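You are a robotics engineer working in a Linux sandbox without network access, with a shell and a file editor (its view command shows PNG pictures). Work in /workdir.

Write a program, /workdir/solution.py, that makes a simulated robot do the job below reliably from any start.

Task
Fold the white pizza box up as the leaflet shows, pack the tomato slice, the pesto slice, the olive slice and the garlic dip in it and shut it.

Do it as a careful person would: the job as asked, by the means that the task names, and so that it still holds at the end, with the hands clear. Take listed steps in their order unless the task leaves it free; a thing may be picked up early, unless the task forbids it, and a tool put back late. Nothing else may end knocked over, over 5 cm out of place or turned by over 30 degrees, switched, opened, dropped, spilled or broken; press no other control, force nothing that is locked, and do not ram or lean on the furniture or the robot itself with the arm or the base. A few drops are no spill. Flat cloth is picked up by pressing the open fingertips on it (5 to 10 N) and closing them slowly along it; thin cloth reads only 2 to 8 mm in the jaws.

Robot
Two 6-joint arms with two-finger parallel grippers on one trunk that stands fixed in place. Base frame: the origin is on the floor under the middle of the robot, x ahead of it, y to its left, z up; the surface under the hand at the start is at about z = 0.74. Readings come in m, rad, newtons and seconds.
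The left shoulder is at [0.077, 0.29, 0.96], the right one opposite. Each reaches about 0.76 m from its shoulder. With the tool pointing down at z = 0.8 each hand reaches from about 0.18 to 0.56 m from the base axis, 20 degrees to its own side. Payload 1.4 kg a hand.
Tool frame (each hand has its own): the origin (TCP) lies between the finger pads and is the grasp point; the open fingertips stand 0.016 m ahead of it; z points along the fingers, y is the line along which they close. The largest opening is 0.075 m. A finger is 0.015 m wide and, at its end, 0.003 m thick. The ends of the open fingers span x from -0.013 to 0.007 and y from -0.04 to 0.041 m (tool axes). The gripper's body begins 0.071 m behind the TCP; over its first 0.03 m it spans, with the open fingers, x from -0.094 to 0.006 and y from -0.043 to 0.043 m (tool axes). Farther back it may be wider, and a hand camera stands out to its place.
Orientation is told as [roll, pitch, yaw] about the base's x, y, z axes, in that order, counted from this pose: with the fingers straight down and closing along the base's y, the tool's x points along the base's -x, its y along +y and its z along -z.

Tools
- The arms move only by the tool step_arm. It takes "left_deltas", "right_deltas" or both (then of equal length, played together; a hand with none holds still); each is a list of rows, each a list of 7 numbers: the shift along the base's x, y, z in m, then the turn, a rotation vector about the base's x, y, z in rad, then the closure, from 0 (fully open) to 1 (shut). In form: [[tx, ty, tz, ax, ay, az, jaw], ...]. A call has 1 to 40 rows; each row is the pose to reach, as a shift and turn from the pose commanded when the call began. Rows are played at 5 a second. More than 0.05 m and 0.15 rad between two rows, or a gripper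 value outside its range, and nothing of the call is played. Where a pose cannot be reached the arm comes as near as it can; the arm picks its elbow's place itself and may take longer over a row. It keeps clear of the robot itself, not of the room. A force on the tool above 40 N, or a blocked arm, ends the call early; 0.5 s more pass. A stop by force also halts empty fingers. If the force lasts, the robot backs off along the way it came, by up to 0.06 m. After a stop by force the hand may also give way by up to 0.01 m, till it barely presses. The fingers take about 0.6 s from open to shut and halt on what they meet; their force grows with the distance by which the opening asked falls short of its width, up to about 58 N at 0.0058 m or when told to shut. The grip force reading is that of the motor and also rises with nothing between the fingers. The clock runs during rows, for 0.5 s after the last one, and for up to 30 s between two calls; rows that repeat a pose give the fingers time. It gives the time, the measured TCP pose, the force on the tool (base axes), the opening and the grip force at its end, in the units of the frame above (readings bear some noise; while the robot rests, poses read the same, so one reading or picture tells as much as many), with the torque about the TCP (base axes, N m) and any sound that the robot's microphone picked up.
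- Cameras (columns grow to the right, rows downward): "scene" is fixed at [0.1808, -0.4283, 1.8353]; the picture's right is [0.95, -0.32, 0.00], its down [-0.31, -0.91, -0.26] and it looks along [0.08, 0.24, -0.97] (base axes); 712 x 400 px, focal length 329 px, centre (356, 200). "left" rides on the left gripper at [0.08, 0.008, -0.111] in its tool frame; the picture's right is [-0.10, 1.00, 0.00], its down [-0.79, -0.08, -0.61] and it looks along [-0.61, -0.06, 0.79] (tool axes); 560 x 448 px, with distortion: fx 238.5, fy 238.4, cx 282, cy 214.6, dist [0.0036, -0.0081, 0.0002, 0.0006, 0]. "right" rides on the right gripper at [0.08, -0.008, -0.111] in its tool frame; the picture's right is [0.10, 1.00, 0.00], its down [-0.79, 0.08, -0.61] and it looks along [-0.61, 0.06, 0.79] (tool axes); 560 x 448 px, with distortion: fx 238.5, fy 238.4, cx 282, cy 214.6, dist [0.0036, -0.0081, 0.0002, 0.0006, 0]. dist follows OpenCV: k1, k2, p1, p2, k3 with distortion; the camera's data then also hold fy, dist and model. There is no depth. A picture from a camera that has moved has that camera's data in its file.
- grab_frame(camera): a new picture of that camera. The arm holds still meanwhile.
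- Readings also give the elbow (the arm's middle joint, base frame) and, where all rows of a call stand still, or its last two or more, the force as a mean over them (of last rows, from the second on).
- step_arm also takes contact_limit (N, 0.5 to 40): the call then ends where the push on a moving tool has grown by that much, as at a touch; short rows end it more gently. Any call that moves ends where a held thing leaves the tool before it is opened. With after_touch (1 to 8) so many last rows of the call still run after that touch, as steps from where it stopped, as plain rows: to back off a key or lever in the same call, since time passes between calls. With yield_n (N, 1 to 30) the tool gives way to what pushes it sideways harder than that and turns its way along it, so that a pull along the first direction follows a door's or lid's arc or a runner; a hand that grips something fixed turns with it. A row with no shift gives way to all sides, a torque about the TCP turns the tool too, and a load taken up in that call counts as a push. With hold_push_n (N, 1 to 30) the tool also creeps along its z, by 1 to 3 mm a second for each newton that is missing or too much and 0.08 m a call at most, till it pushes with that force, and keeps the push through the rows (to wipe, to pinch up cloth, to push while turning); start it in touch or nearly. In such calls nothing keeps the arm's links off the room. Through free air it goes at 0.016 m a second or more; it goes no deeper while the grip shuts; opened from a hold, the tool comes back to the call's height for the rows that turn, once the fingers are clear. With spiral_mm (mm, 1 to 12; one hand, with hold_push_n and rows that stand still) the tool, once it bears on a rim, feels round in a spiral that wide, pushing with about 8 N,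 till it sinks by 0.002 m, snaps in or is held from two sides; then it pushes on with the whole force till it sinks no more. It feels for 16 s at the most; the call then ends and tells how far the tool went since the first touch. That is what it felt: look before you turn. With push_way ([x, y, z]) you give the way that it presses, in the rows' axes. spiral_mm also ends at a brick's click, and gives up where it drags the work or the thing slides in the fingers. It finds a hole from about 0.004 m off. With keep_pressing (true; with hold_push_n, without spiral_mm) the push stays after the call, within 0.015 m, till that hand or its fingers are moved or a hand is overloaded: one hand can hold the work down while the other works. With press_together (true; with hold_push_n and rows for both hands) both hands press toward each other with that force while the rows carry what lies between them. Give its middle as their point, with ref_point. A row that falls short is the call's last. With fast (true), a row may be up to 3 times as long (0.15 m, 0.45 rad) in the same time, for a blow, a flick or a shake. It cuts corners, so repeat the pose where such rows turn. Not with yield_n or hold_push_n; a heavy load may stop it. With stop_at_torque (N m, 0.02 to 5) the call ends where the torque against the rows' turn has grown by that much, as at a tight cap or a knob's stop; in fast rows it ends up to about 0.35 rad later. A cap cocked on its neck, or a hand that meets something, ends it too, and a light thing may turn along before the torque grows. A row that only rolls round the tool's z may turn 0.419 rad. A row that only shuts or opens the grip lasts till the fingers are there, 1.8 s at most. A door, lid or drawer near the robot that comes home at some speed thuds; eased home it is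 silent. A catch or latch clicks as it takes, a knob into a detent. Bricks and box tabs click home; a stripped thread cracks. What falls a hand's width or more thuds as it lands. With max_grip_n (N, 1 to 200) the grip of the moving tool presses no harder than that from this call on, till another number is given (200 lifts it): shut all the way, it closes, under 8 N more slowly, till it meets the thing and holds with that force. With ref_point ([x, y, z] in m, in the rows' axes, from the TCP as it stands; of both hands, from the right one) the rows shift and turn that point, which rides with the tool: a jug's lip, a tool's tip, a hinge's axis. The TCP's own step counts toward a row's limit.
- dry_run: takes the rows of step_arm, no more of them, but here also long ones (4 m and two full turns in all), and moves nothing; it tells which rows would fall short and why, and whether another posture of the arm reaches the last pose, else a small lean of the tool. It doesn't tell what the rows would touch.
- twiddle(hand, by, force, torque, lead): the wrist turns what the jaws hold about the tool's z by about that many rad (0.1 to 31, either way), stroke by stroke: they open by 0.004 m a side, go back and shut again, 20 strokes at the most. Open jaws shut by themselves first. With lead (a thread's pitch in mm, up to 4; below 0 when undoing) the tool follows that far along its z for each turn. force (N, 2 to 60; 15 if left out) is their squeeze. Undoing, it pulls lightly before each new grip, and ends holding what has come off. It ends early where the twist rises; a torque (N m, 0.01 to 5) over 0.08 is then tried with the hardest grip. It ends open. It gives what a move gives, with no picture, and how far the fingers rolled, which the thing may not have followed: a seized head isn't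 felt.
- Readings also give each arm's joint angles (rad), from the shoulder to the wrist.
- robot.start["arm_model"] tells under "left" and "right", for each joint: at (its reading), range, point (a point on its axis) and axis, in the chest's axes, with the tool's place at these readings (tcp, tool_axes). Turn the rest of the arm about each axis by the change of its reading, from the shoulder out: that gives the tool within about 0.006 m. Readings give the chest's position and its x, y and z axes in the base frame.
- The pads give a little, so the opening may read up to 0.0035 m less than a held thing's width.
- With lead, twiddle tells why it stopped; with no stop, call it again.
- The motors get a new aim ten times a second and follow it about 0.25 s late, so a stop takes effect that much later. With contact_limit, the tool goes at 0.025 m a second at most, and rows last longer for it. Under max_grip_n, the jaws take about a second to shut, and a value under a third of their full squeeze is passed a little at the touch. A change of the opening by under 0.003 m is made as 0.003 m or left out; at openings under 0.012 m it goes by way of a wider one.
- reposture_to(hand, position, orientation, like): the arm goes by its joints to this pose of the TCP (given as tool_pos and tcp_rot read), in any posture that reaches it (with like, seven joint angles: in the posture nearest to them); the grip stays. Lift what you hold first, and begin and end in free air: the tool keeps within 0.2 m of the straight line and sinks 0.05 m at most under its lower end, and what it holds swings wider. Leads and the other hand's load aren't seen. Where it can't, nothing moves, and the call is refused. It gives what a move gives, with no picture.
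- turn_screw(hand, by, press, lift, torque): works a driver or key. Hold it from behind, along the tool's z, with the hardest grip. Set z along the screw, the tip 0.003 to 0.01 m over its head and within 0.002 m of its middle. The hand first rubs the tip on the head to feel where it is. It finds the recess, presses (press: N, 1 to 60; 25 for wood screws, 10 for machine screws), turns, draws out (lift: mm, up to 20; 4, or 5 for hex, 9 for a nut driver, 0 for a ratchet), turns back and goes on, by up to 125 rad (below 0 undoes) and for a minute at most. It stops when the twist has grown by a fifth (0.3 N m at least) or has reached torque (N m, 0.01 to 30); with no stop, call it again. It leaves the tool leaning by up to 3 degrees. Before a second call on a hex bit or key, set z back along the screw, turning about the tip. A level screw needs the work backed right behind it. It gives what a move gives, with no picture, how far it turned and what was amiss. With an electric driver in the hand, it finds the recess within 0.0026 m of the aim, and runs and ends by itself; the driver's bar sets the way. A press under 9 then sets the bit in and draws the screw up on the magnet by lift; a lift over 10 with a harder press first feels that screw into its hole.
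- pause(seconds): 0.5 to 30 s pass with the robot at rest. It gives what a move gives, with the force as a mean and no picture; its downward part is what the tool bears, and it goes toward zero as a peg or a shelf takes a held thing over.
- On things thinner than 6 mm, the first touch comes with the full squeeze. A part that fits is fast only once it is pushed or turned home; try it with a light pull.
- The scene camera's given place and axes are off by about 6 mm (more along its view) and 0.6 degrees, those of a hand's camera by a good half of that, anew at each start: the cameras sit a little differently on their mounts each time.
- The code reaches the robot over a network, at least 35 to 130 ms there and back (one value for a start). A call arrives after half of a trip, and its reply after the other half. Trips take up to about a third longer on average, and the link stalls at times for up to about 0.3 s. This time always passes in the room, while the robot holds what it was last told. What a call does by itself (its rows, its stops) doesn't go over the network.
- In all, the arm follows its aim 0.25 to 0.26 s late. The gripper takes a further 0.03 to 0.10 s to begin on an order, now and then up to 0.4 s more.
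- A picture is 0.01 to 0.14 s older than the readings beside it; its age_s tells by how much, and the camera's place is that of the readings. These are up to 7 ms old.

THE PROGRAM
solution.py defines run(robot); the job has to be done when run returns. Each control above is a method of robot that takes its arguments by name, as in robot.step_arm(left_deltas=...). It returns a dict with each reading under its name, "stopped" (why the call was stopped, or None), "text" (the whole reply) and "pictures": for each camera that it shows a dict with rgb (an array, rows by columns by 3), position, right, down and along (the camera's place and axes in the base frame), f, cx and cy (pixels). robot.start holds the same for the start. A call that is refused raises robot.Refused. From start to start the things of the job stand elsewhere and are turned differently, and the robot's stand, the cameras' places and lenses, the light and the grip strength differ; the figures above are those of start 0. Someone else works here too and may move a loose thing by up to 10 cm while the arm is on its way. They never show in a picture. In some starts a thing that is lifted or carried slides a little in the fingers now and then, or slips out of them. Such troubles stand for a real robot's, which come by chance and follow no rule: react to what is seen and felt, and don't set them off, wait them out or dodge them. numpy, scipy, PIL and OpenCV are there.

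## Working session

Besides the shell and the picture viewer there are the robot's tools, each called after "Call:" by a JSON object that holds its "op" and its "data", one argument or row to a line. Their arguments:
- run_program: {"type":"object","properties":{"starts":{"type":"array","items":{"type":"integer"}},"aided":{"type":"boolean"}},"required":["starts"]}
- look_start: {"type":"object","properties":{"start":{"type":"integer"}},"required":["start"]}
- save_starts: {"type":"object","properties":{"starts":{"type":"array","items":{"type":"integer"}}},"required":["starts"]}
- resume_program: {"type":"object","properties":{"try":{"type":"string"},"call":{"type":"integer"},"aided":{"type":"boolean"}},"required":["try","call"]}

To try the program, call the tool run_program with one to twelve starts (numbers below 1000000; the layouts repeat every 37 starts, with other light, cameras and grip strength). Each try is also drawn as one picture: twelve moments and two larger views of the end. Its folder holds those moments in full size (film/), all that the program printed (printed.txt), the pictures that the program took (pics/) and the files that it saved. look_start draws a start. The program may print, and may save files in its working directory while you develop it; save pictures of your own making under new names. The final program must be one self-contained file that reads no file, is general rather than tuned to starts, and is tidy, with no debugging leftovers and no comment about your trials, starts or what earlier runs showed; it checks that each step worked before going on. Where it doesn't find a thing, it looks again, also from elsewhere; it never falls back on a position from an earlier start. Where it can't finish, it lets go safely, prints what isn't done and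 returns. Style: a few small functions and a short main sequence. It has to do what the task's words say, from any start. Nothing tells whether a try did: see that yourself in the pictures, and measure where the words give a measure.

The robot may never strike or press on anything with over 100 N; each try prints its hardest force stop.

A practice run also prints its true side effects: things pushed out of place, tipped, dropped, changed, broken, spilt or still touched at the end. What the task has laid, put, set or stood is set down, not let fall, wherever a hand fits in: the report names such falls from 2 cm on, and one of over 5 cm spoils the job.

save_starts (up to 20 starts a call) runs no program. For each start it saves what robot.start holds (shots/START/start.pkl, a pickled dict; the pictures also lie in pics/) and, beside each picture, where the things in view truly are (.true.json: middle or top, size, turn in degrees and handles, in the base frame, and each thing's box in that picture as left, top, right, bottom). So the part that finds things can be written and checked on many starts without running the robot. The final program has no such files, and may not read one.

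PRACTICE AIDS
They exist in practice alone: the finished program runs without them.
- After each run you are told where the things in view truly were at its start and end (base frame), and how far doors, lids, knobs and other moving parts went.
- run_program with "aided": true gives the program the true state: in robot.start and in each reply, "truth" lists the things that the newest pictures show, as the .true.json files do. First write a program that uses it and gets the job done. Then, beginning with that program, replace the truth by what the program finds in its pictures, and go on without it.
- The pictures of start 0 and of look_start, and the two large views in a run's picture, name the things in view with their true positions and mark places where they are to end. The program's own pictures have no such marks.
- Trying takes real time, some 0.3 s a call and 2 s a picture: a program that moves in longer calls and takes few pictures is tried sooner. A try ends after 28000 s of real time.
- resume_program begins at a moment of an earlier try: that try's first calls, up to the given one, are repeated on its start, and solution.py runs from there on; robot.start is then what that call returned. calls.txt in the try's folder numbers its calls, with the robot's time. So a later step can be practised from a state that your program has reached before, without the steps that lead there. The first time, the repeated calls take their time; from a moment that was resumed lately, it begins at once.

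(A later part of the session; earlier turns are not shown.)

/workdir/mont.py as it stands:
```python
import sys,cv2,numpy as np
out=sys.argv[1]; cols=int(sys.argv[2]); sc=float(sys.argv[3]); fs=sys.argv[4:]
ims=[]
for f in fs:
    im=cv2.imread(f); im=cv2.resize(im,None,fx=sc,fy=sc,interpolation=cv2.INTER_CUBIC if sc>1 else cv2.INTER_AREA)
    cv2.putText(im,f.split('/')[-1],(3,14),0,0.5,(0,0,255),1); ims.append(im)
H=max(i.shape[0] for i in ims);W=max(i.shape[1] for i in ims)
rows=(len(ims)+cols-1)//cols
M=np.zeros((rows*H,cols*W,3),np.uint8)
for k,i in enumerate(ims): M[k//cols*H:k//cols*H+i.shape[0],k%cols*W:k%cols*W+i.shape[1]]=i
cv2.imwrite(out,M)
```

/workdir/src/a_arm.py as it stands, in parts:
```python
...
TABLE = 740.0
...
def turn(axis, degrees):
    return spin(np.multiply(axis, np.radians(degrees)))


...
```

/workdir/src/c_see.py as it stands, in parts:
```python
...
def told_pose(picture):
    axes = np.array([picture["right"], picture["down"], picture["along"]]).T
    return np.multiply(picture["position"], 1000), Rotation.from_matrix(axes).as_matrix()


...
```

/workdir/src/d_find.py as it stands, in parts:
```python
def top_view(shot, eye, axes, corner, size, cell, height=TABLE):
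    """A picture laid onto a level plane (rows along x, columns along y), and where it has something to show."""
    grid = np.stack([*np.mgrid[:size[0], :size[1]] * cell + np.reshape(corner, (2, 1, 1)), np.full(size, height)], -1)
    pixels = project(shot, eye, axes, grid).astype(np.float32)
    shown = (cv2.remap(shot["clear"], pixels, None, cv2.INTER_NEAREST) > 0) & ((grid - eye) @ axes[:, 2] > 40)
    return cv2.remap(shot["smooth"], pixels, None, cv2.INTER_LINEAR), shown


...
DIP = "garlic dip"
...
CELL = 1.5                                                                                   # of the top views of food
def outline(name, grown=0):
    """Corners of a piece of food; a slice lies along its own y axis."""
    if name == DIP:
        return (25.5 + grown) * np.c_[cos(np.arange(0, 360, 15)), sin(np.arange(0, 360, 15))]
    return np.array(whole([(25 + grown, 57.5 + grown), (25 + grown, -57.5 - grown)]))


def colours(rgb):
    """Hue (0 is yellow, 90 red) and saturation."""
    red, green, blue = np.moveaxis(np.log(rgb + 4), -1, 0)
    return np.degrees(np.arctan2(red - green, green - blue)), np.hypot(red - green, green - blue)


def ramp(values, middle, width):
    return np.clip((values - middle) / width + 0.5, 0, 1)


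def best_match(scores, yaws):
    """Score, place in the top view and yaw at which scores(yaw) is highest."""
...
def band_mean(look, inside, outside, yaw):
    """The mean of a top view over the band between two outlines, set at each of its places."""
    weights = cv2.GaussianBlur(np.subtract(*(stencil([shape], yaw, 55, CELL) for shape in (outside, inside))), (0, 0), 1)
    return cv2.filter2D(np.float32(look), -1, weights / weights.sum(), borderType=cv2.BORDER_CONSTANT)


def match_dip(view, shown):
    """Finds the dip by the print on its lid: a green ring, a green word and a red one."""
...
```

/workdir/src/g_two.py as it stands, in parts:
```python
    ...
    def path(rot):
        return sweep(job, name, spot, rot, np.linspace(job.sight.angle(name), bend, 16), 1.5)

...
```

```bash
cd /workdir; cat src/e_job.py; cat src/m_main.py; cat src/y_dev.py; ls runs/110_start2008/pics | head -20; cat runs/110_start2008/pics/047_left.json
```

```text
# ---------------------------------------------------------------- working at the box

REST = {"left": Aim(np.array([290.0, 330, 940]), DOWN), "right": Aim(np.array([290.0, -400, 940]), DOWN)}


def facing(heading, lean=(0, 0, 0)):
    """Tool orientation: the camera looks toward heading, the hand leans along the vector lean (degrees long)."""
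    return spin(np.radians(np.cross(Z, lean))) @ turn(Z, heading) @ DOWN


def other(hand):
    return HANDS[hand == "left"]


def bearing(hand, target):
    return np.degrees(np.arctan2(*(target - SHOULDER[hand])[1::-1]))


class Job:
    """The robot's two arms, and what is known of the box and of the food."""

    def __init__(self, robot):
        self.robot, self.sight, self.foods, self.packed = robot, Sight(robot), {}, set()
        self.arms = {hand: Arm(robot, hand, self.sight.state[FAULT[hand]]) for hand in HANDS}
        reply = robot.pause(seconds=0.5)
        for hand, arm in self.arms.items():
            arm.reply, arm.ordered = reply, read_pose(reply, hand)
            picture = self.grab(hand)
            (eye, axes), (pos, rot) = told_pose(picture), arm.ordered
            self.sight.mount[hand] = rot.T @ (eye - pos), rot.T @ axes
            self.sight.lens[hand] = dict(picture, clear=self.sight.clear_view(hand, picture))

    def grab(self, camera):
        return self.robot.grab_frame(camera=camera)["pictures"][camera]

    @property
    def place(self):
        return self.sight.state[PLACE].copy()

    @property
    def yaw(self):
        return self.sight.state[2]

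    def way(self, x, y, z=0):
        """A direction of the box frame in the base frame."""
        return turn(Z, self.yaw) @ (x, y, z)

    def at(self, x, y, z=0):
        """A point of the box frame in the base frame."""
        return np.r_[self.sight.state[:2], TABLE] + self.way(x, y, z)

    def panel(self, name, angles={}):
        """Origin and axes of a panel's flat coordinates, were these creases at these angles."""
        origins, frames = panel_frames(self.place, [angles.get(other, self.sight.angle(other)) for other in NAMES])
        return origins[NAMES.index(name)], frames[NAMES.index(name)]

    def snap(self, hand, aim):
        self.travel(hand, aim)
        return self.grab(hand)

    def views(self, hand, target):
        """Aims in reach and in free air from which the hand's camera sees target."""
        aims = [view_of(target, bearing(hand, target) + swing, pitch, side, distance) for swing in (-90, -45, 0, 45, 90)
                for pitch in (-15, 5, 25, 45) for side in (-30, 0, 30) for distance in (250, 310)]
        aims = [aim for aim in aims if self.arms[hand].margin([aim]) > 0.12 and self.room([aim]) > 45]
        if not aims:
            raise Failed(f"the {hand} hand gets no view of {np.round(target)}")
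        return aims

    def look(self, hand, names=()):
        """Updates the belief from the two views with a free way there and back that tell most about the named creases."""
        origins, frames = panel_frames(self.sight.state[PLACE], self.sight.state[ANGLES])
        target = np.mean([origins[i] + frames[i] @ [*PANELS[NAMES[i]].corners.mean(0), 0]
                          for i in map(NAMES.index, names or ["floor"])], 0)
        aims = self.views(hand, target)
        told = np.array([self.sight.telling(self.sight.lens[hand], aim.point, aim.rot @ self.sight.mount[hand][1], names)
                         for aim in aims])
        for _ in range(3):
            known, pictures = 0, []
            for _ in range(2):
                ranks = np.argsort(np.sum(1 / (known + told + 2), 1))
                best = next((i for i in ranks if all(self.way_to(hand, aims[i], start)[1] for start in (None, REST[hand]))), ranks[0])
                known = known + told[best]
                told[[np.linalg.norm(aim.point - aims[best].point) < 90 for aim in aims]] = 0
                pictures.append(self.snap(hand, aims[best]))
            if self.sight.fit(hand, pictures):
                return
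        raise Failed("the box is not to be seen")

    def approach(self, hand, aim):
        """Travels to an aim close over the box, and sees there by how much the fingertips are off."""
        arm, picture, expected = self.arms[hand], self.snap(hand, aim), self.place
        if not self.sight.fit(hand, [picture], slack=4) or np.hypot(*(self.place - expected)[:2]) > 18:
            raise Failed("the box has been moved")
        slack, eye = self.sight.state[SLACK], self.sight.camera(hand, picture, self.sight.state)[0]
        arm.trim = slack[:3] + np.cross(slack[3:], arm.where()[0] - eye)

    def way_to(self, hand, aim, start=None):
        """The lowest way to an aim that is well clear of the box, else the clearest; and whether it leaves room."""
        arm = self.arms[hand]
        arm.trim = np.zeros(3)
        here = start or Aim(*arm.where(), arm.ordered_gap)
        tip = aim.point + aim.rot @ np.subtract(here.at, aim.at)
        there = aim._replace(point=tip, at=here.at, push=here.push)

        def room(way):
            poses = [links(hand, arm.order_for(here)[0])[:2]]
            for stop in way:
                poses += arm.poses_to(poses[-1], arm.order_for(stop)[0], 180)
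            poses = [true_pose(hand, joints(hand, *pose)[0], arm.fault) for pose in poses]
            return self.room([Aim(*pose, max(here.gap, aim.gap), (0, 0, 0)) for pose in poses])

        def raised(stop, height, ahead=0):
            return stop._replace(point=np.maximum(stop.point, (ahead, -np.inf, TABLE + height)))

        ways = [[there]] + [[raised(here, height), raised(there, height), there] for height in (100, 150, 220, 260, 300)]
        ways += [[raised(here, height), raised(here, height, ahead), raised(there, height, ahead), raised(there, height), there]
                 for height in (100, 150, 220) for ahead in (320, 370)]
        ways = [way for way in ways if arm.margin(way) > 0] or ways[:1]
        enough = min(25, self.room([here]) - 2, self.room([there]) - 2)
        way = next((way for way in ways if room(way) >= enough), None) or max(ways, key=room)
        return way, room(way) >= min(enough, 15)

    def travel(self, hand, aim):
        """Brings the hand through free air to an aim."""
        arm, way = self.arms[hand], self.way_to(hand, aim)[0]
        arm.move(way, wait=0.2)
        if np.linalg.norm(arm.miss(way[-1])) > 3:
            arm.ordered = read_pose(arm.reply, hand)
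            arm.move(way[-1:], wait=0.2)

    def room(self, aims, besides=()):
        """Least distance of the hand, beyond its fingertips, from the table and from the box's panels."""
        points = np.vstack([hand_at(aim) for aim in aims])
        frames = zip(PANELS.items(), *panel_frames(self.sight.state[PLACE], self.sight.state[ANGLES]))
        plate = np.maximum(points[:, 0] - PLATE_FRONT + 15, PLATE_BOTTOM - points[:, 2]).min()
        return min(points[:, 2].min() - TABLE, plate, *(distance_to(points, panel, origin, frame).min()
                                                        for (name, panel), origin, frame in frames if name not in besides))

    def rest(self, hand):
        if np.linalg.norm(self.arms[hand].where()[0] - REST[hand].point) > 15:
            self.travel(hand, REST[hand])

    def let_go(self, hand):
        """Opens a hand that is down at the work, and lifts it off."""
        arm = self.arms[hand]
        point, rot = arm.where()
        arm.ordered, gap = read_pose(arm.reply, hand), min(OPEN, arm.gap + 20)
        ways = [[Aim(point, rot, gap)] * 4 + [Aim(point + way, rot, gap)] for way in (70 * Z, -70 * rot[:, 2], 20 * Z, 0)]
        if point[2] < TABLE + 110:
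            arm.move(max(ways, key=lambda way: min(arm.margin(way), 0)), speed=80)

    def withdraw(self):
        for step in (self.let_go, self.rest):
            for hand in HANDS:
                with suppress(Failed):
                    step(hand)


def reachable(job, hand, target, rots, path):
    """The first of the orientations, leant toward the shoulder as need be, that keeps path(rot) well in reach."""
    inward = unit((SHOULDER[hand] - target) * (1, 1, 0))
    rots = [spin(np.radians(lean) * np.cross(Z, inward)) @ rot for lean in range(0, 41, 5) for rot in rots]
    return max(rots, key=lambda rot: min(job.arms[hand].margin(path(rot)), 0.12))


def view_of(target, heading, pitch, side, distance):
    """An aim from which a hand's camera sees target in the clear part of its picture."""
    rot = facing(heading, turn(Z, heading) @ (-pitch, side, 0))
    return Aim(target - distance * rot @ unit(np.array([-0.3, 0, 1])), rot, at=(80, 0, -111))


def find_box(job):
    """Finds the flat blank from above; failing that with the hands aside, and then with their own cameras."""
    for camera in ("scene", "scene", "right", "left"):
        picture = job.grab(camera)
        score, place = find_blank(job.sight.prepare(camera, picture), *job.sight.camera(camera, picture, job.sight.state))
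        job.sight.state[PLACE] = place
        if score > 1 and job.sight.fit(camera, [picture]):
            return
        for hand in HANDS:
            job.rest(hand)
    raise Failed("the box's blank is not to be seen")


def calibrate(job):
    """Learns the faults of each arm from several views of the blank."""
    job.rest("left")
    for hand, spots in (("right", ((0, 60), (0, -120))), ("left", ((0, 150), (0, 100)))):
        arm, seen = job.arms[hand], 0
        for i, (swing, pitch, side) in enumerate(((0, 10, 0), (75, 0, 20), (-75, 10, -20), (0, 40, 0), (75, 25, -20), (-75, 30, 20))):
            target = job.at(*spots[i % 2])
            ahead = bearing(hand, target)
            for lean in range(0, 60, 10):
                aim = view_of(target, ahead + swing, pitch, 0, 270)
                tilt = turn(turn(Z, ahead) @ Y, -lean) @ turn(turn(Z, ahead) @ X, side)
                aim = aim._replace(point=target + tilt @ (aim.point - target), rot=tilt @ aim.rot)
                if arm.margin([aim]) > 0.15 and (aim.point + aim.rot @ (-80, 0, 127))[2] > TABLE + 60:
                    picture = job.snap(hand, aim)
                    job.sight.fit(hand, [picture])
                    if seen < 3:
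                        job.sight.learn_mount(hand, picture)
                    seen += 1
                    break
        job.rest(hand)


# ---------------------------------------------------------------- the job

STATION = np.array([386.0, -92, 2])           # where both hands reach all round the box


def bring_box(job):
    """Slides the box to where the next fold is made."""
    if min(job.sight.angle("far side"), job.sight.angle("near side")) > 80:
        job.rest("left")
        shift(job, STATION)
    else:
        drag(job)


def do(job, step, *details):
    """Does a step; after a mishap it clears the hands, finds the box anew and tries again."""
    for tries_left in (3, 2, 1, 0):
        try:
            if step is not clear_table:
                bring_box(job)
            step(job, *details)
            save(job, step.__name__ + ''.join(str(d)[:7].replace(' ', '') for d in details[:1]))
            return
        except Failed as mishap:
            note(job, f'MISHAP {mishap}')
            if not tries_left:
                raise
            job.withdraw()
            job.sight.loosen(10, 3)
            job.look("left" if job.sight.angle("lid") > 20 else "right")           # a standing lid bars the right hand's way


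def run(robot):
    job = Job(robot)
    try:
        find_box(job)
        calibrate(job)
        do(job, clear_table)
        for side in ("far", "near"):
            do(job, crease, side + " side", 53.5, 153, 82)
        do(job, crease, "wall top", 57.5, 128, 11)
        for side in ("far", "near"):
            do(job, fold_front_ear, side)
        do(job, roll_front)
        do(job, fold_back_ears)
        do(job, crease, "flap", 45, 128, 78)
        for side in ("far", "near"):
            do(job, crease, side + " wing", 45, 145, 86.5)
        do(job, raise_lid)
        do(job, pack_all)
        do(job, shut_lid)
    except Failed as trouble:
        print("Not finished:", trouble)
    job.withdraw()


import pickle, os, time, traceback
np.set_printoptions(precision=1, suppress=True, linewidth=170)
TRUE = {n: n.replace('far', 'left').replace('near', 'right').replace('wing', 'lid wing').replace('flap', 'lid flap') for n in NAMES}
class Spy:
    def __init__(s, robot): s.r, s.start, s.Refused, s.T, s.n, s.last = robot, robot.start, robot.Refused, {}, 0, robot.start; s.upd(robot.start)
    def upd(s, r):
        s.T.update({t['name'].replace('white pizza box ', ''): t for t in r.get('truth') or []})
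        s.fresh = {t['name'].replace('white pizza box ', '') for t in r.get('truth') or []}
        if 'left_tool_pos' in r: s.last = r
    def __getattr__(s, k):
        def call(**kw):
            r = getattr(s.r, k)(**kw); s.n += 1; s.upd(r)
            extra = [l[:150] for l in r['text'].split('\n') if k != 'grab_frame' and not l.startswith(('left_', 'right_', 'chest', 'time', 'stopped', 'stops so far')) and 'allow a turn' not in l and l.strip()]
            if r.get('stopped') or extra: print('[!', s.n, (r.get('stopped') or '').split(';')[0].split('(the read')[0].replace('stopped in row', '').replace('the held thing left the tool', 'LEFT')[:90], *extra, end='] ')
            return r
        return call
    def pick(s, n): return int(abs(s.start['left_tool_pos'][0]) * 1e4 + 0.5) % n
    def place(s):
        b = s.T.get('white pizza box')
        return np.array([b['centre'][0] * 1000, b['centre'][1] * 1000, b['yaw'] % 360 - 180]) if b else np.zeros(3)
    def food(s, n, box=False):
        t = s.T.get(n)
        if not t: return np.zeros(3)
        c = np.array(t['centre']) * 1000; b = s.place()
        if box: return np.r_[turn(Z, -b[2]) @ (c - (b[0], b[1], 740)), (t['yaw'] - b[2] + 90) % 180 - 90, t.get('tilt', 0)].round().astype(int)
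        return np.array([c[0], c[1], t['yaw'] % 180])
    def angle(s, n): return s.T[TRUE[n]]['now'] if TRUE[n] in s.fresh and n != 'floor' else np.nan
    def angles(s): return {n: round(s.angle(n)) for n in NAMES if abs(s.angle(n)) > 2}
def note(job, text, *names, hand='right', end='\n'):
    if text.startswith('MISHAP'):
        job.mishaps = getattr(job, 'mishaps', 0) + 1
        if job.mishaps > 3: print(text); print('=' * 2600); raise SystemExit
    if job is None: return print(text, end=end)
    s = job.robot; r = s.last
    print(text, '|', *['%.0f' % s.angle(n) for n in names], 'g%.0f/%.0f' % (r[hand + '_finger_gap'] * 1000, r[hand + '_grip_force']), 'F%d,%d,%d' % tuple(np.round(r[hand + '_force'])), 'box%d,%d,%d' % tuple(s.place().round(0)), s.T.get('white pizza box', {}).get('tilt') or '')
_fit = Sight.fit
def fit(self, name, picture, **kw):
    before = (self.state.copy(), self.cover.copy()); self.met = np.zeros(1); ok = _fit(self, name, picture, **kw); s = self.robot
    true = np.array([s.angle(k) for k in NAMES]); err = self.state[ANGLES] - true
    pickle.dump((name, picture, before, self.mount, s.place(), true), open('fit_%03d.pkl' % s.n, 'wb'))
    if not ok or np.nanmax(np.r_[0, abs(err)]) > 9.5: print('{see', s.n, name[0], '%d/%d' % (self.met.sum(), len(self.met)), self.state[PLACE] - s.place(), *['%s %.0f%+.0f' % (k, t, e) for k, t, e in zip(NAMES, true.tolist(), err.tolist()) if abs(e) > 9.5], end='} ')
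    return ok
Sight.fit = fit
T0 = time.time()
def save(job, tag):
    print('== %s call %d t %.0f' % (tag, job.robot.n, job.robot.last['time']))
    pickle.dump(dict(state=job.sight.state, cover=job.sight.cover, mount=job.sight.mount, lens=job.sight.lens, n=job.robot.n, extra={k: v for k, v in job.__dict__.items() if k not in ('robot', 'sight', 'arms', 'look')},
                     arms={h: (a.ordered, a.ordered_gap, {k: v for k, v in a.reply.items() if k != 'pictures'}) for h, a in job.arms.items()}), open('ck_%s.pkl' % tag, 'wb'))
def load(robot, path):
    c = pickle.load(open('/workdir/runs/' + path + '.pkl', 'rb')); job = Job.__new__(Job); job.robot = Spy(robot); job.sight = Sight(job.robot); job.robot.n = c['n']
    job.sight.state[:], job.sight.cover, job.sight.mount = c['state'], c['cover'], c['mount']; job.sight.lens = c['lens']; job.arms = {}; job.foods = {}; job.packed = set(); job.__dict__.update(c['extra'])
    for h in HANDS:
        a = job.arms[h] = Arm.__new__(Arm); a.trim = np.zeros(3); a.clicks = 0; a.grip = 200; a.robot, a.hand, a.fault = job.robot, h, job.sight.state[FAULT[h]]; a.ordered, a.ordered_gap, a.reply = c['arms'][h]
    return job
_run = run
def run(robot):
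    _run(Spy(robot)); print('=' * 2600)
000_left.json
000_left.png
000_right.json
000_right.png
000_scene.json
000_scene.png
002_left.json
002_left.png
003_right.json
003_right.png
004_scene.json
004_scene.png
007_right.json
007_right.png
010_right.json
010_right.png
013_right.json
013_right.png
016_right.json
016_right.png
{"position": [0.417, 0.1914, 1.0065], "right": [-0.7527, 0.306, -0.5829], "down": [0.0857, 0.9234, 0.3741], "along": [0.6527, 0.2316, -0.7214], "f": 238.5, "cx": 282.0, "cy": 214.6, "fy": 238.4, "dist": [0.0036, -0.0081, 0.0002, 0.0006, 0], "model": "radial", "age_s": 0.045}
```

```bash
cd /workdir; nproc; cat t7.py | head -20; sed -n 130,175p src/c_see.py; ls runs/107_start32/pics | wc -l; ls runs/110_start2008/pics/*left.png | wc -l; ls -d runs/090* runs/0[78]* | wc -l
```

```text
2
import glob,pickle
exec(''.join(open(f).read() for f in sorted(glob.glob('src/[a-w]_*.py'))))
def fake(place,**ang):
    job=Job.__new__(Job); job.sight=Sight(None); job.arms={}
    for h in HANDS:
        a=job.arms[h]=Arm.__new__(Arm); a.hand,a.fault,a.trim,a.ordered_gap=h,job.sight.state[FAULT[h]],np.zeros(3),75
    job.sight.state[PLACE]=place
    for k,v in ang.items(): job.sight.state[3+NAMES.index(k.replace('_',' '))]=v
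    return job
if __name__=='__main__':
  for name,lean in (('near side',57),('far side',57),('near wing',40),('far wing',40),('flap',40),('wall top',44)):
    print(name)
    for yaw in (-15,0,15):
      row=''
      for y in (-100,-160,-220):
        for x in (345,365,385,405):
            job=fake((x,y,yaw)); best=-9
            for along in ((-25,0,20) if 'wing' in name else (-50,0,50)):
                for sense in (1,-1):
                    for tilt in range(-30,31,15):
            offset, facing = self.mount[name]
            finger = np.vstack([FINGER, (-94, 45, -54), (5, 45, -71), (5, 64, -63)])
            body = np.array([(x, y, z) for x in (-94, 8) for y in (-47, 47) for z in (-69, -120)])
            for part in (finger, finger * (1, -1, 1), body):
                pixels = project(picture, offset + self.state[MOUNT[name]][:3], facing, part)
                hull = cv2.convexHull(np.int32(np.clip(pixels, -2000, 2000)))
                cv2.polylines(cv2.fillConvexPoly(clear, hull, 0), [hull], True, 0, 9)
        return clear

    def prepare(self, name, picture):
        return dict(picture, clear=self.clear_view(name, picture),
                    smooth=cv2.GaussianBlur(picture["rgb"].astype(np.float32), (0, 0), 0.7))

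    def edges(self, shot, eye, axes, state):
        """The card's edges that should show: their numbers, places, pixels, and outward normals in the picture."""
        origins, frames = panel_frames(state[PLACE], state[ANGLES])
        frame = frames[EDGE_PANEL]
        points = origins[EDGE_PANEL] + np.einsum("nij,nj->ni", frame, EDGE_POINT)
        out, face, sight = np.einsum("nij,nj->ni", frame, EDGE_OUT), frame[:, :, 2], unit(eye - points)
        facing, partner = np.sum(sight * face, 1), np.sum(sight * frames[EDGE_PARTNER, :, 2], 1)
        points = points + face * np.sign(facing)[:, None] * CARD / 2
        pixels = project(shot, eye, axes, points)
        normals = unit(project(shot, eye, axes, points + np.cross(face, out)) - pixels)[:, ::-1] * (1, -1)
        normals *= np.sign(np.sum(normals * (project(shot, eye, axes, points + out) - pixels), 1))[:, None]
        shown = ((map_coordinates(shot["clear"], pixels.T[::-1], order=0) > 0) & ((points - eye) @ axes[:, 2] > 40)
                 & (abs(facing) > 0.15) & ((EDGE_PARTNER < 0) | (facing * partner < 0)))
        shown[shown] = ~hidden((points - 2 * out)[shown], eye, origins, frames)
        return np.flatnonzero(shown), points[shown], pixels[shown], normals[shown], origins, frames

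    def settle(self, name, shot, state, reaches, ignored=()):
        """Draws the model's edges onto those in the picture."""
        def pose(guess):
            place, axes = self.camera(name, shot, guess)
            return np.r_[place, between(first, axes)]

        first = self.camera(name, shot, state)[1]
        camera_slopes = slopes(pose, state, np.r_[SLACK, MOUNT[name], FAULT.get(name, slice(0, 0))])
        for reach in reaches:
            eye, axes = self.camera(name, shot, state)
            numbers, points, pixels, normals, origins, frames = self.edges(shot, eye, axes, state)
            misses, found = find_edges(shot["smooth"], pixels, normals, reach)
            carried = CARRIES[EDGE_PANEL[numbers]]
            found &= ~carried[:, list(ignored)].any(1)
            pull = np.stack([np.sum((project(shot, eye, axes, points + 0.1 * e) - pixels) * normals, 1) * 10
                             for e in (X, Y, Z)], 1)
            table = -np.c_[pull, np.cross(points - eye, pull)] @ camera_slopes
300
32
125
```

```bash
cd /workdir; cat > t43.py <<'EOF'
from t7 import *
import sys, os, json, random, time
from multiprocessing import Pool
cv2.setNumThreads(1)
def load(p):
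    j=json.load(open(p[:-4]+'.json')); j['rgb']=cv2.imread(p)[...,::-1].copy()
    return j
def clear_of(run):
    c=glob.glob(run+'/ck_*.pkl')
    return None
CLEAR=pickle.load(open(sorted(glob.glob('runs/110_start2000/ck_*.pkl'))[0],'rb'))['lens']['left']['clear']
def amp(view,x,y,yaw):
    red, green, _ = np.moveaxis(np.log(view + 4), -1, 0)
    look = np.pad(np.dstack([red - green, green / 3]), ((16, 16), (16, 16), (0, 0)))
    grid = np.mgrid[-16:17, -16:17] * CELL
    u, v = np.tensordot(turn(Z, yaw)[:2, :2], grid, 1)
    greens = np.exp(-(np.hypot(u, v) - 21.7) ** 2 / 4) + ramp(-abs(u), -16, 3) * ramp(-abs(v + 5), -3, 4)
    reds = 1.3 * ramp(-abs(u), -9.5, 3) * ramp(-abs(v - 6.5), -4, 4)
    lid = np.float32(np.dstack([reds - 0.4 * greens, -(reds + 0.7 * greens) / 3]))
    i,j=int(round(x/CELL)),int(round(y/CELL)); m=np.hypot(u,v)<23.5
    w=look[i:i+33,j:j+33][m]; l=lid[m]; w=w-w.mean(0); l=l-l.mean(0)
    return (w*l).sum()/(l*l).sum(), w[:,0].std(), (w[:,0]*l[:,0]).sum()/(l[:,0]**2).sum()
def one(p):
    j=load(p); eye,axes=told_pose(j)
    shot=dict(j,clear=CLEAR,smooth=cv2.GaussianBlur(j['rgb'].astype(np.float32),(0,0),0.7))
    ray=axes@(0,-0.35,1); mid=eye+ray*(TABLE-eye[2])/min(ray[2],-.3)
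    reach=250; corner=mid[:2]-reach-70
    view, shown = top_view(shot, eye, axes, corner, (int(2 * (reach + 70) / CELL),) * 2, CELL, TABLE + 22)
    s,x,y,yaw=match_dip(view,shown)
    a=amp(view,x,y,yaw); pl=corner+(x,y)
    v,sh=top_view(shot,eye,axes,pl-50,(100,100),1.0,TABLE+22); v=np.uint8(v[...,::-1]*(0.5+0.5*sh[...,None])).copy()
    return p,s,a,pl,v,np.linalg.norm(np.r_[pl,TABLE]-eye)
if __name__=='__main__':
    random.seed(1)
    ps=sorted(glob.glob('runs/110_start2008/pics/*left.png'))
    for r in sorted(glob.glob('runs/110_*')+glob.glob('runs/107_*')+glob.glob('runs/090_*')):
        if '2008' in r: continue
        q=sorted(glob.glob(r+'/pics/*left.png'))
        ps+=q[8:13]+random.sample(q[13:],7)
    t=time.time(); print(len(ps))
    with Pool(2) as P: res=P.map(one,ps,4)
    pickle.dump(res,open('v/dip.pkl','wb')); print(time.time()-t)
EOF
timeout 550 python3 t43.py
```

```text
452
334.3125159740448
```

```bash
cd /workdir; cat > t44.py <<'EOF'
import pickle,numpy as np,cv2,os
res=pickle.load(open('v/dip.pkl','rb'))
r=[x for x in res if x[1]>0.45]; print(len(r))
r.sort(key=lambda x:x[2][0])
ims=[]
for p,s,a,pl,v,d in r[:96]:
    v=v.copy(); cv2.putText(v,'%.2f a%.2f'%(s,a[0]),(1,11),0,0.42,(255,0,0),1); cv2.putText(v,p.split('/')[1][9:]+':'+os.path.basename(p)[:3],(1,97),0,0.38,(255,0,0),1); ims.append(v)
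cv2.imwrite('v/m.png',np.vstack([np.hstack(ims[i:i+16]) for i in range(0,96,16)]))
print(np.round([x[2][0] for x in r],2))
EOF
python3 t44.py
```

```text
287
[0.   0.   0.   0.   0.   0.01 0.01 0.01 0.01 0.01 0.01 0.02 0.02 0.02
 0.02 0.02 0.02 0.02 0.02 0.02 0.02 0.02 0.02 0.02 0.02 0.02 0.02 0.02
 0.02 0.03 0.03 0.03 0.03 0.03 0.03 0.03 0.04 0.04 0.04 0.04 0.04 0.04
 0.04 0.04 0.04 0.04 0.04 0.04 0.05 0.05 0.05 0.05 0.05 0.05 0.05 0.05
 0.06 0.06 0.06 0.06 0.07 0.07 0.07 0.07 0.08 0.08 0.08 0.08 0.08 0.08
 0.09 0.09 0.09 0.09 0.09 0.1  0.1  0.1  0.1  0.1  0.1  0.1  0.1  0.11
 0.11 0.11 0.11 0.11 0.11 0.11 0.11 0.11 0.12 0.12 0.12 0.12 0.13 0.13
 0.13 0.13 0.13 0.13 0.13 0.13 0.13 0.13 0.13 0.13 0.13 0.13 0.14 0.14
 0.14 0.14 0.14 0.14 0.14 0.14 0.14 0.14 0.14 0.14 0.14 0.14 0.14 0.14
 0.15 0.15 0.15 0.15 0.15 0.15 0.15 0.15 0.15 0.15 0.15 0.15 0.15 0.15
 0.15 0.15 0.15 0.16 0.16 0.16 0.16 0.16 0.16 0.16 0.16 0.16 0.16 0.16
 0.16 0.16 0.16 0.16 0.16 0.16 0.16 0.17 0.17 0.17 0.17 0.17 0.17 0.17
 0.17 0.17 0.17 0.17 0.17 0.17 0.17 0.17 0.17 0.17 0.17 0.17 0.17 0.17
 0.17 0.17 0.18 0.18 0.18 0.18 0.18 0.18 0.18 0.18 0.18 0.18 0.18 0.18
 0.18 0.18 0.18 0.18 0.18 0.18 0.18 0.18 0.18 0.18 0.18 0.18 0.18 0.19
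 0.19 0.19 0.19 0.19 0.19 0.19 0.19 0.19 0.19 0.19 0.19 0.19 0.19 0.19
 0.19 0.2  0.2  0.2  0.2  0.2  0.2  0.2  0.2  0.2  0.2  0.2  0.2  0.21
 0.21 0.21 0.21 0.21 0.21 0.21 0.21 0.21 0.21 0.22 0.23 0.23 0.23 0.23
 0.23 0.23 0.23 0.24 0.24 0.24 0.24 0.24 0.25 0.25 0.26 0.27 0.27 0.27
 0.27 0.27 0.28 0.28 0.29 0.29 0.29 0.3  0.3  0.3  0.32 0.34 0.34 0.35
 0.36 0.38 0.4  0.42 0.42 0.43 0.43]
```

View /workdir/v/m.png

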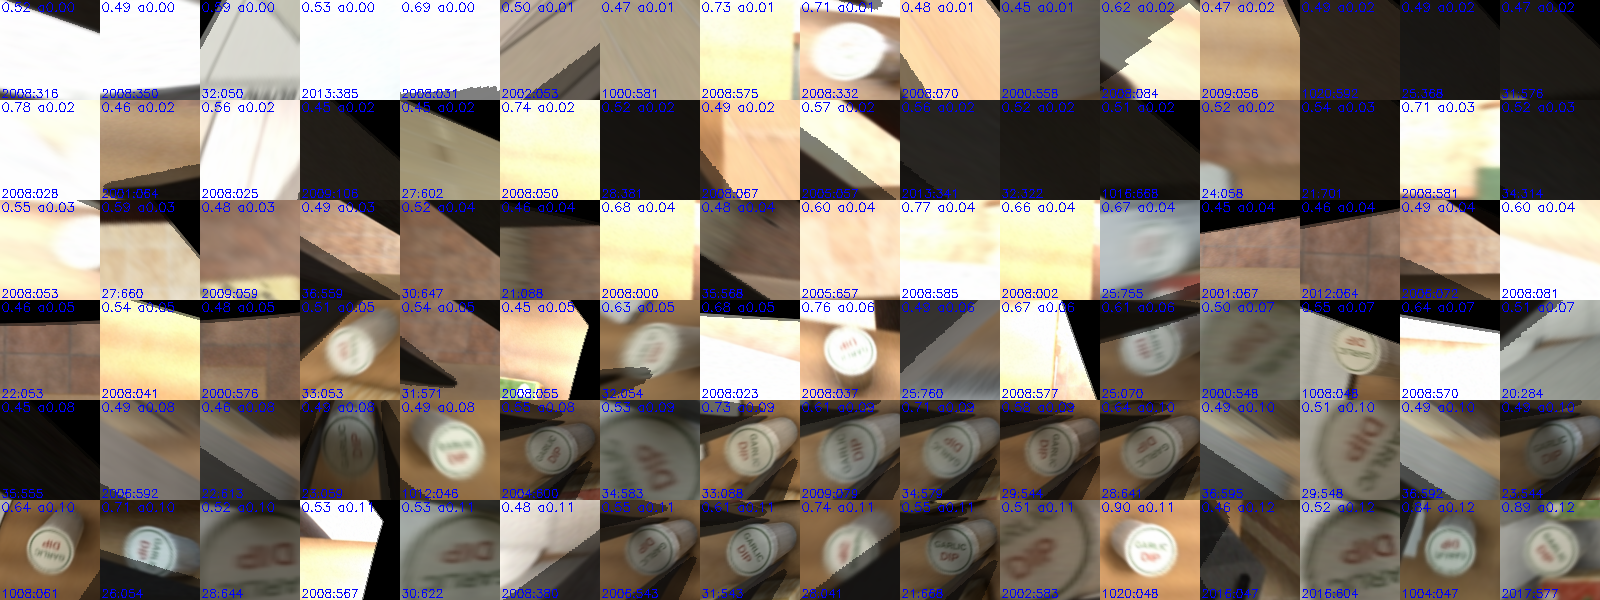

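```bash
cd /workdir; python3 - <<'EOF'
import pickle,numpy as np,os
res=pickle.load(open('v/dip.pkl','rb'))
for p,s,a,pl,v,d in res:
    if '2008' in p: print(os.path.basename(p),'%.2f'%s,np.round(a,3),pl.round(),round(d))
print('others >0.55 and amp<0.1')
for p,s,a,pl,v,d in res:
    if '2008' not in p and s>0.55 and a[0]<0.1: print(p[5:],'%.2f'%s,np.round(a,3),pl.round(),round(d))
EOF
ls runs/110_start2008/pics/*left.png | sed -n 9,20p | xargs python3 mont.py v/m2.png 4 0.7
```

```text
000_left.png 0.68 [0.037 0.022 0.039] [355. 363.] 382
002_left.png 0.66 [0.04  0.024 0.042] [354. 364.] 382
023_left.png 0.68 [0.053 0.031 0.055] [ 297. -258.] 355
025_left.png 0.56 [0.02  0.012 0.019] [ 741. -329.] 531
028_left.png 0.78 [0.02  0.009 0.02 ] [ 291. -416.] 591
031_left.png 0.69 [0.005 0.003 0.005] [ 432. -476.] 526
034_left.png 0.41 [0.017 0.011 0.017] [ 465. -219.] 300
037_left.png 0.76 [0.055 0.027 0.054] [255. -87.] 346
041_left.png 0.54 [0.045 0.033 0.047] [411. 344.] 304
044_left.png 0.45 [0.038 0.034 0.04 ] [353. 230.] 356
047_left.png 0.55 [0.172 0.116 0.178] [406. 448.] 370
050_left.png 0.74 [0.021 0.011 0.022] [291. 282.] 341
053_left.png 0.55 [0.03  0.021 0.031] [ 235. -149.] 465
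055_left.png 0.45 [0.049 0.043 0.051] [294. 223.] 150
059_left.png 0.43 [0.031 0.026 0.033] [50. 42.] 391
067_left.png 0.49 [0.022 0.017 0.023] [751. 443.] 438
070_left.png 0.48 [0.014 0.011 0.014] [786. 493.] 479
073_left.png 0.43 [0.011 0.009 0.012] [748. 446.] 415
081_left.png 0.60 [0.044 0.028 0.046] [ 306. -195.] 423
084_left.png 0.62 [0.017 0.011 0.018] [ 257. -189.] 428
087_left.png 0.43 [0.154 0.106 0.154] [398.   1.] 202
316_left.png 0.52 [0.003 0.002 0.003] [ 403. -291.] 489
332_left.png 0.71 [0.01  0.005 0.01 ] [ 224. -122.] 318
350_left.png 0.49 [0.003 0.002 0.003] [ 341. -232.] 482
380_left.png 0.48 [0.107 0.051 0.1  ] [ 474. -282.] 383
548_left.png 0.44 [0.17  0.128 0.165] [ 495. -292.] 398
567_left.png 0.53 [0.105 0.077 0.107] [231. 367.] 167
570_left.png 0.64 [0.071 0.043 0.072] [219. 369.] 311
575_left.png 0.73 [0.009 0.005 0.01 ] [280. 372.] 304
577_left.png 0.67 [0.061 0.036 0.062] [257. 449.] 192
581_left.png 0.71 [0.026 0.014 0.026] [218. 689.] 489
585_left.png 0.77 [0.039 0.02  0.04 ] [ 211. 1008.] 493
others >0.55 and amp<0.1
090_start25/pics/070_left.png 0.61 [0.061 0.031 0.059] [620.  38.] 255
090_start25/pics/755_left.png 0.67 [0.041 0.022 0.042] [ 406. -227.] 453
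090_start27/pics/660_left.png 0.59 [0.031 0.02  0.032] [ 113. -122.] 383
090_start28/pics/641_left.png 0.64 [0.096 0.042 0.09 ] [484. 253.] 155
090_start29/pics/544_left.png 0.58 [0.094 0.04  0.084] [479. 251.] 155
107_start32/pics/050_left.png 0.59 [0.004 0.002 0.004] [885. -59.] 585
107_start32/pics/054_left.png 0.63 [0.052 0.026 0.047] [637.  -0.] 314
107_start33/pics/088_left.png 0.73 [0.091 0.037 0.081] [565.  55.] 154
107_start34/pics/579_left.png 0.71 [0.093 0.04  0.085] [411. 246.] 157
110_start2004/pics/600_left.png 0.55 [0.085 0.041 0.075] [308. 267.] 142
110_start2005/pics/057_left.png 0.57 [0.023 0.015 0.023] [167.   7.] 357
110_start2005/pics/657_left.png 0.60 [0.039 0.025 0.041] [ 149. -139.] 368
110_start2009/pics/079_left.png 0.61 [0.091 0.042 0.086] [594.  77.] 175
110_start2013/pics/341_left.png 0.56 [0.023 0.016 0.026] [ -24. -314.] 562
```

View /workdir/v/m2.png

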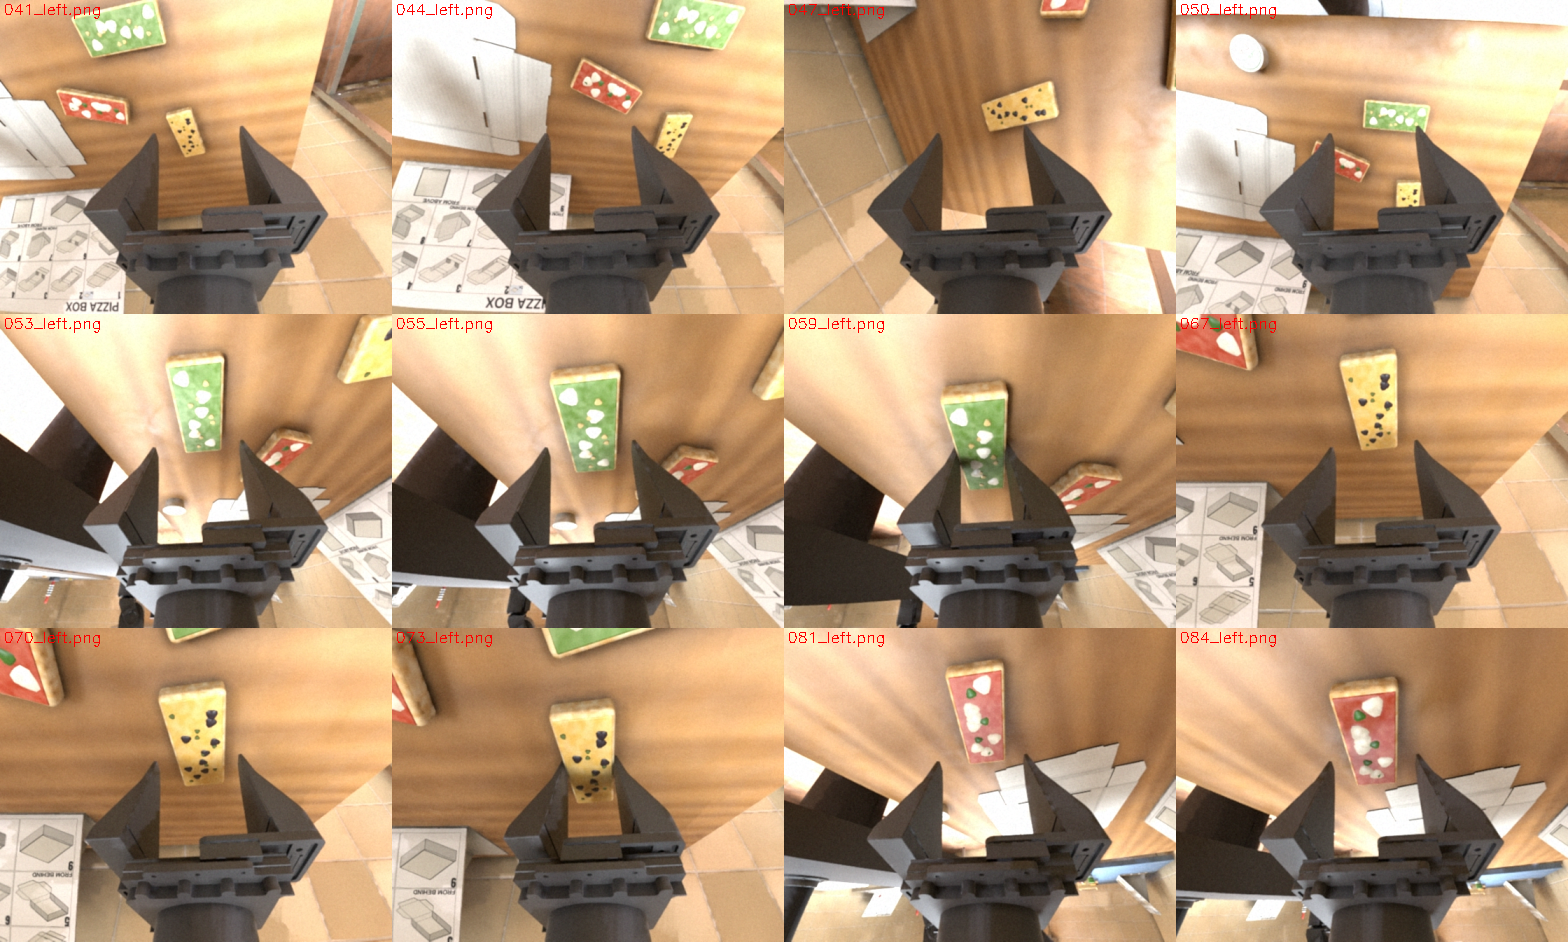

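```bash
cd /workdir; cat > t45.py <<'EOF'
from t43 import *
def variants(view,shown):
    red, green, _ = np.moveaxis(np.log(view + 4), -1, 0)
    look = np.pad(np.dstack([red - green, green / 3]), ((16, 16), (16, 16), (0, 0)))
    grid = np.mgrid[-16:17, -16:17] * CELL
    white = band_mean((colours(view)[1] < 0.35) & shown, outline(DIP, -25), outline(DIP, -2), 0)
    out=[]
    for deg in (0,1,2):
        def scores(yaw):
            u, v = np.tensordot(turn(Z, yaw)[:2, :2], grid, 1)
            greens = np.exp(-(np.hypot(u, v) - 21.7) ** 2 / 4) + ramp(-abs(u), -16, 3) * ramp(-abs(v + 5), -3, 4)
            reds = 1.3 * ramp(-abs(u), -9.5, 3) * ramp(-abs(v - 6.5), -4, 4)
            lid = np.float32(np.dstack([reds - 0.4 * greens, -(reds + 0.7 * greens) / 3]))
            m=np.hypot(u, v) < 23.5
            B=np.stack([u**a*v**b for a in range(3) for b in range(3) if a+b<=deg],-1)[m]
            lid[m]-=B@np.linalg.lstsq(B,lid[m],rcond=None)[0]
            match = cv2.matchTemplate(look, lid, cv2.TM_CCOEFF_NORMED, mask=np.float32(m))
            return np.nan_to_num(match, posinf=0) * (abs(match) < 1) * ramp(white, 0.55, 0.3)
        r=best_match(scores, range(0, 360, 15)); out.append((r[0],amp(view,*r[1:])[0]))
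    return out
def two(x):
    p,s,a,pl,v,d=x
    j=load(p); eye,axes=told_pose(j)
    shot=dict(j,clear=CLEAR,smooth=cv2.GaussianBlur(j['rgb'].astype(np.float32),(0,0),0.7))
    view, shown = top_view(shot, eye, axes, pl-48, (64,64), CELL, TABLE + 22)
    return variants(view,shown)
if __name__=='__main__':
    res=[x for x in pickle.load(open('v/dip.pkl','rb')) if x[1]>0.45]
    with Pool(2) as P: o=P.map(two,res,4)
    pickle.dump((res,o),open('v/dip2.pkl','wb'))
    o=np.array(o)
    im=np.full((700,1400,3),255,np.uint8)
    for k in (1,2):
        for x,q in zip(res,o):
            c=(0,0,255) if '2008' in x[0] else (255,0,0) if x[2][0]>0.075 else (0,150,0)
            cv2.circle(im,(int((k-1)*700+q[0,0]*690),int(690-q[k,0]*690)),3,c,-1)
        for t in np.arange(0,1.01,.1):
            cv2.line(im,(int((k-1)*700+t*690),0),(int((k-1)*700+t*690),690),(200,200,200)); cv2.line(im,(0,int(690-t*690)),(1400,int(690-t*690)),(200,200,200))
    cv2.imwrite('v/m.png',im)
EOF
time python3 t45.py
```

```text
real	0m55.383s
user	1m47.605s
sys	0m0.759s
```

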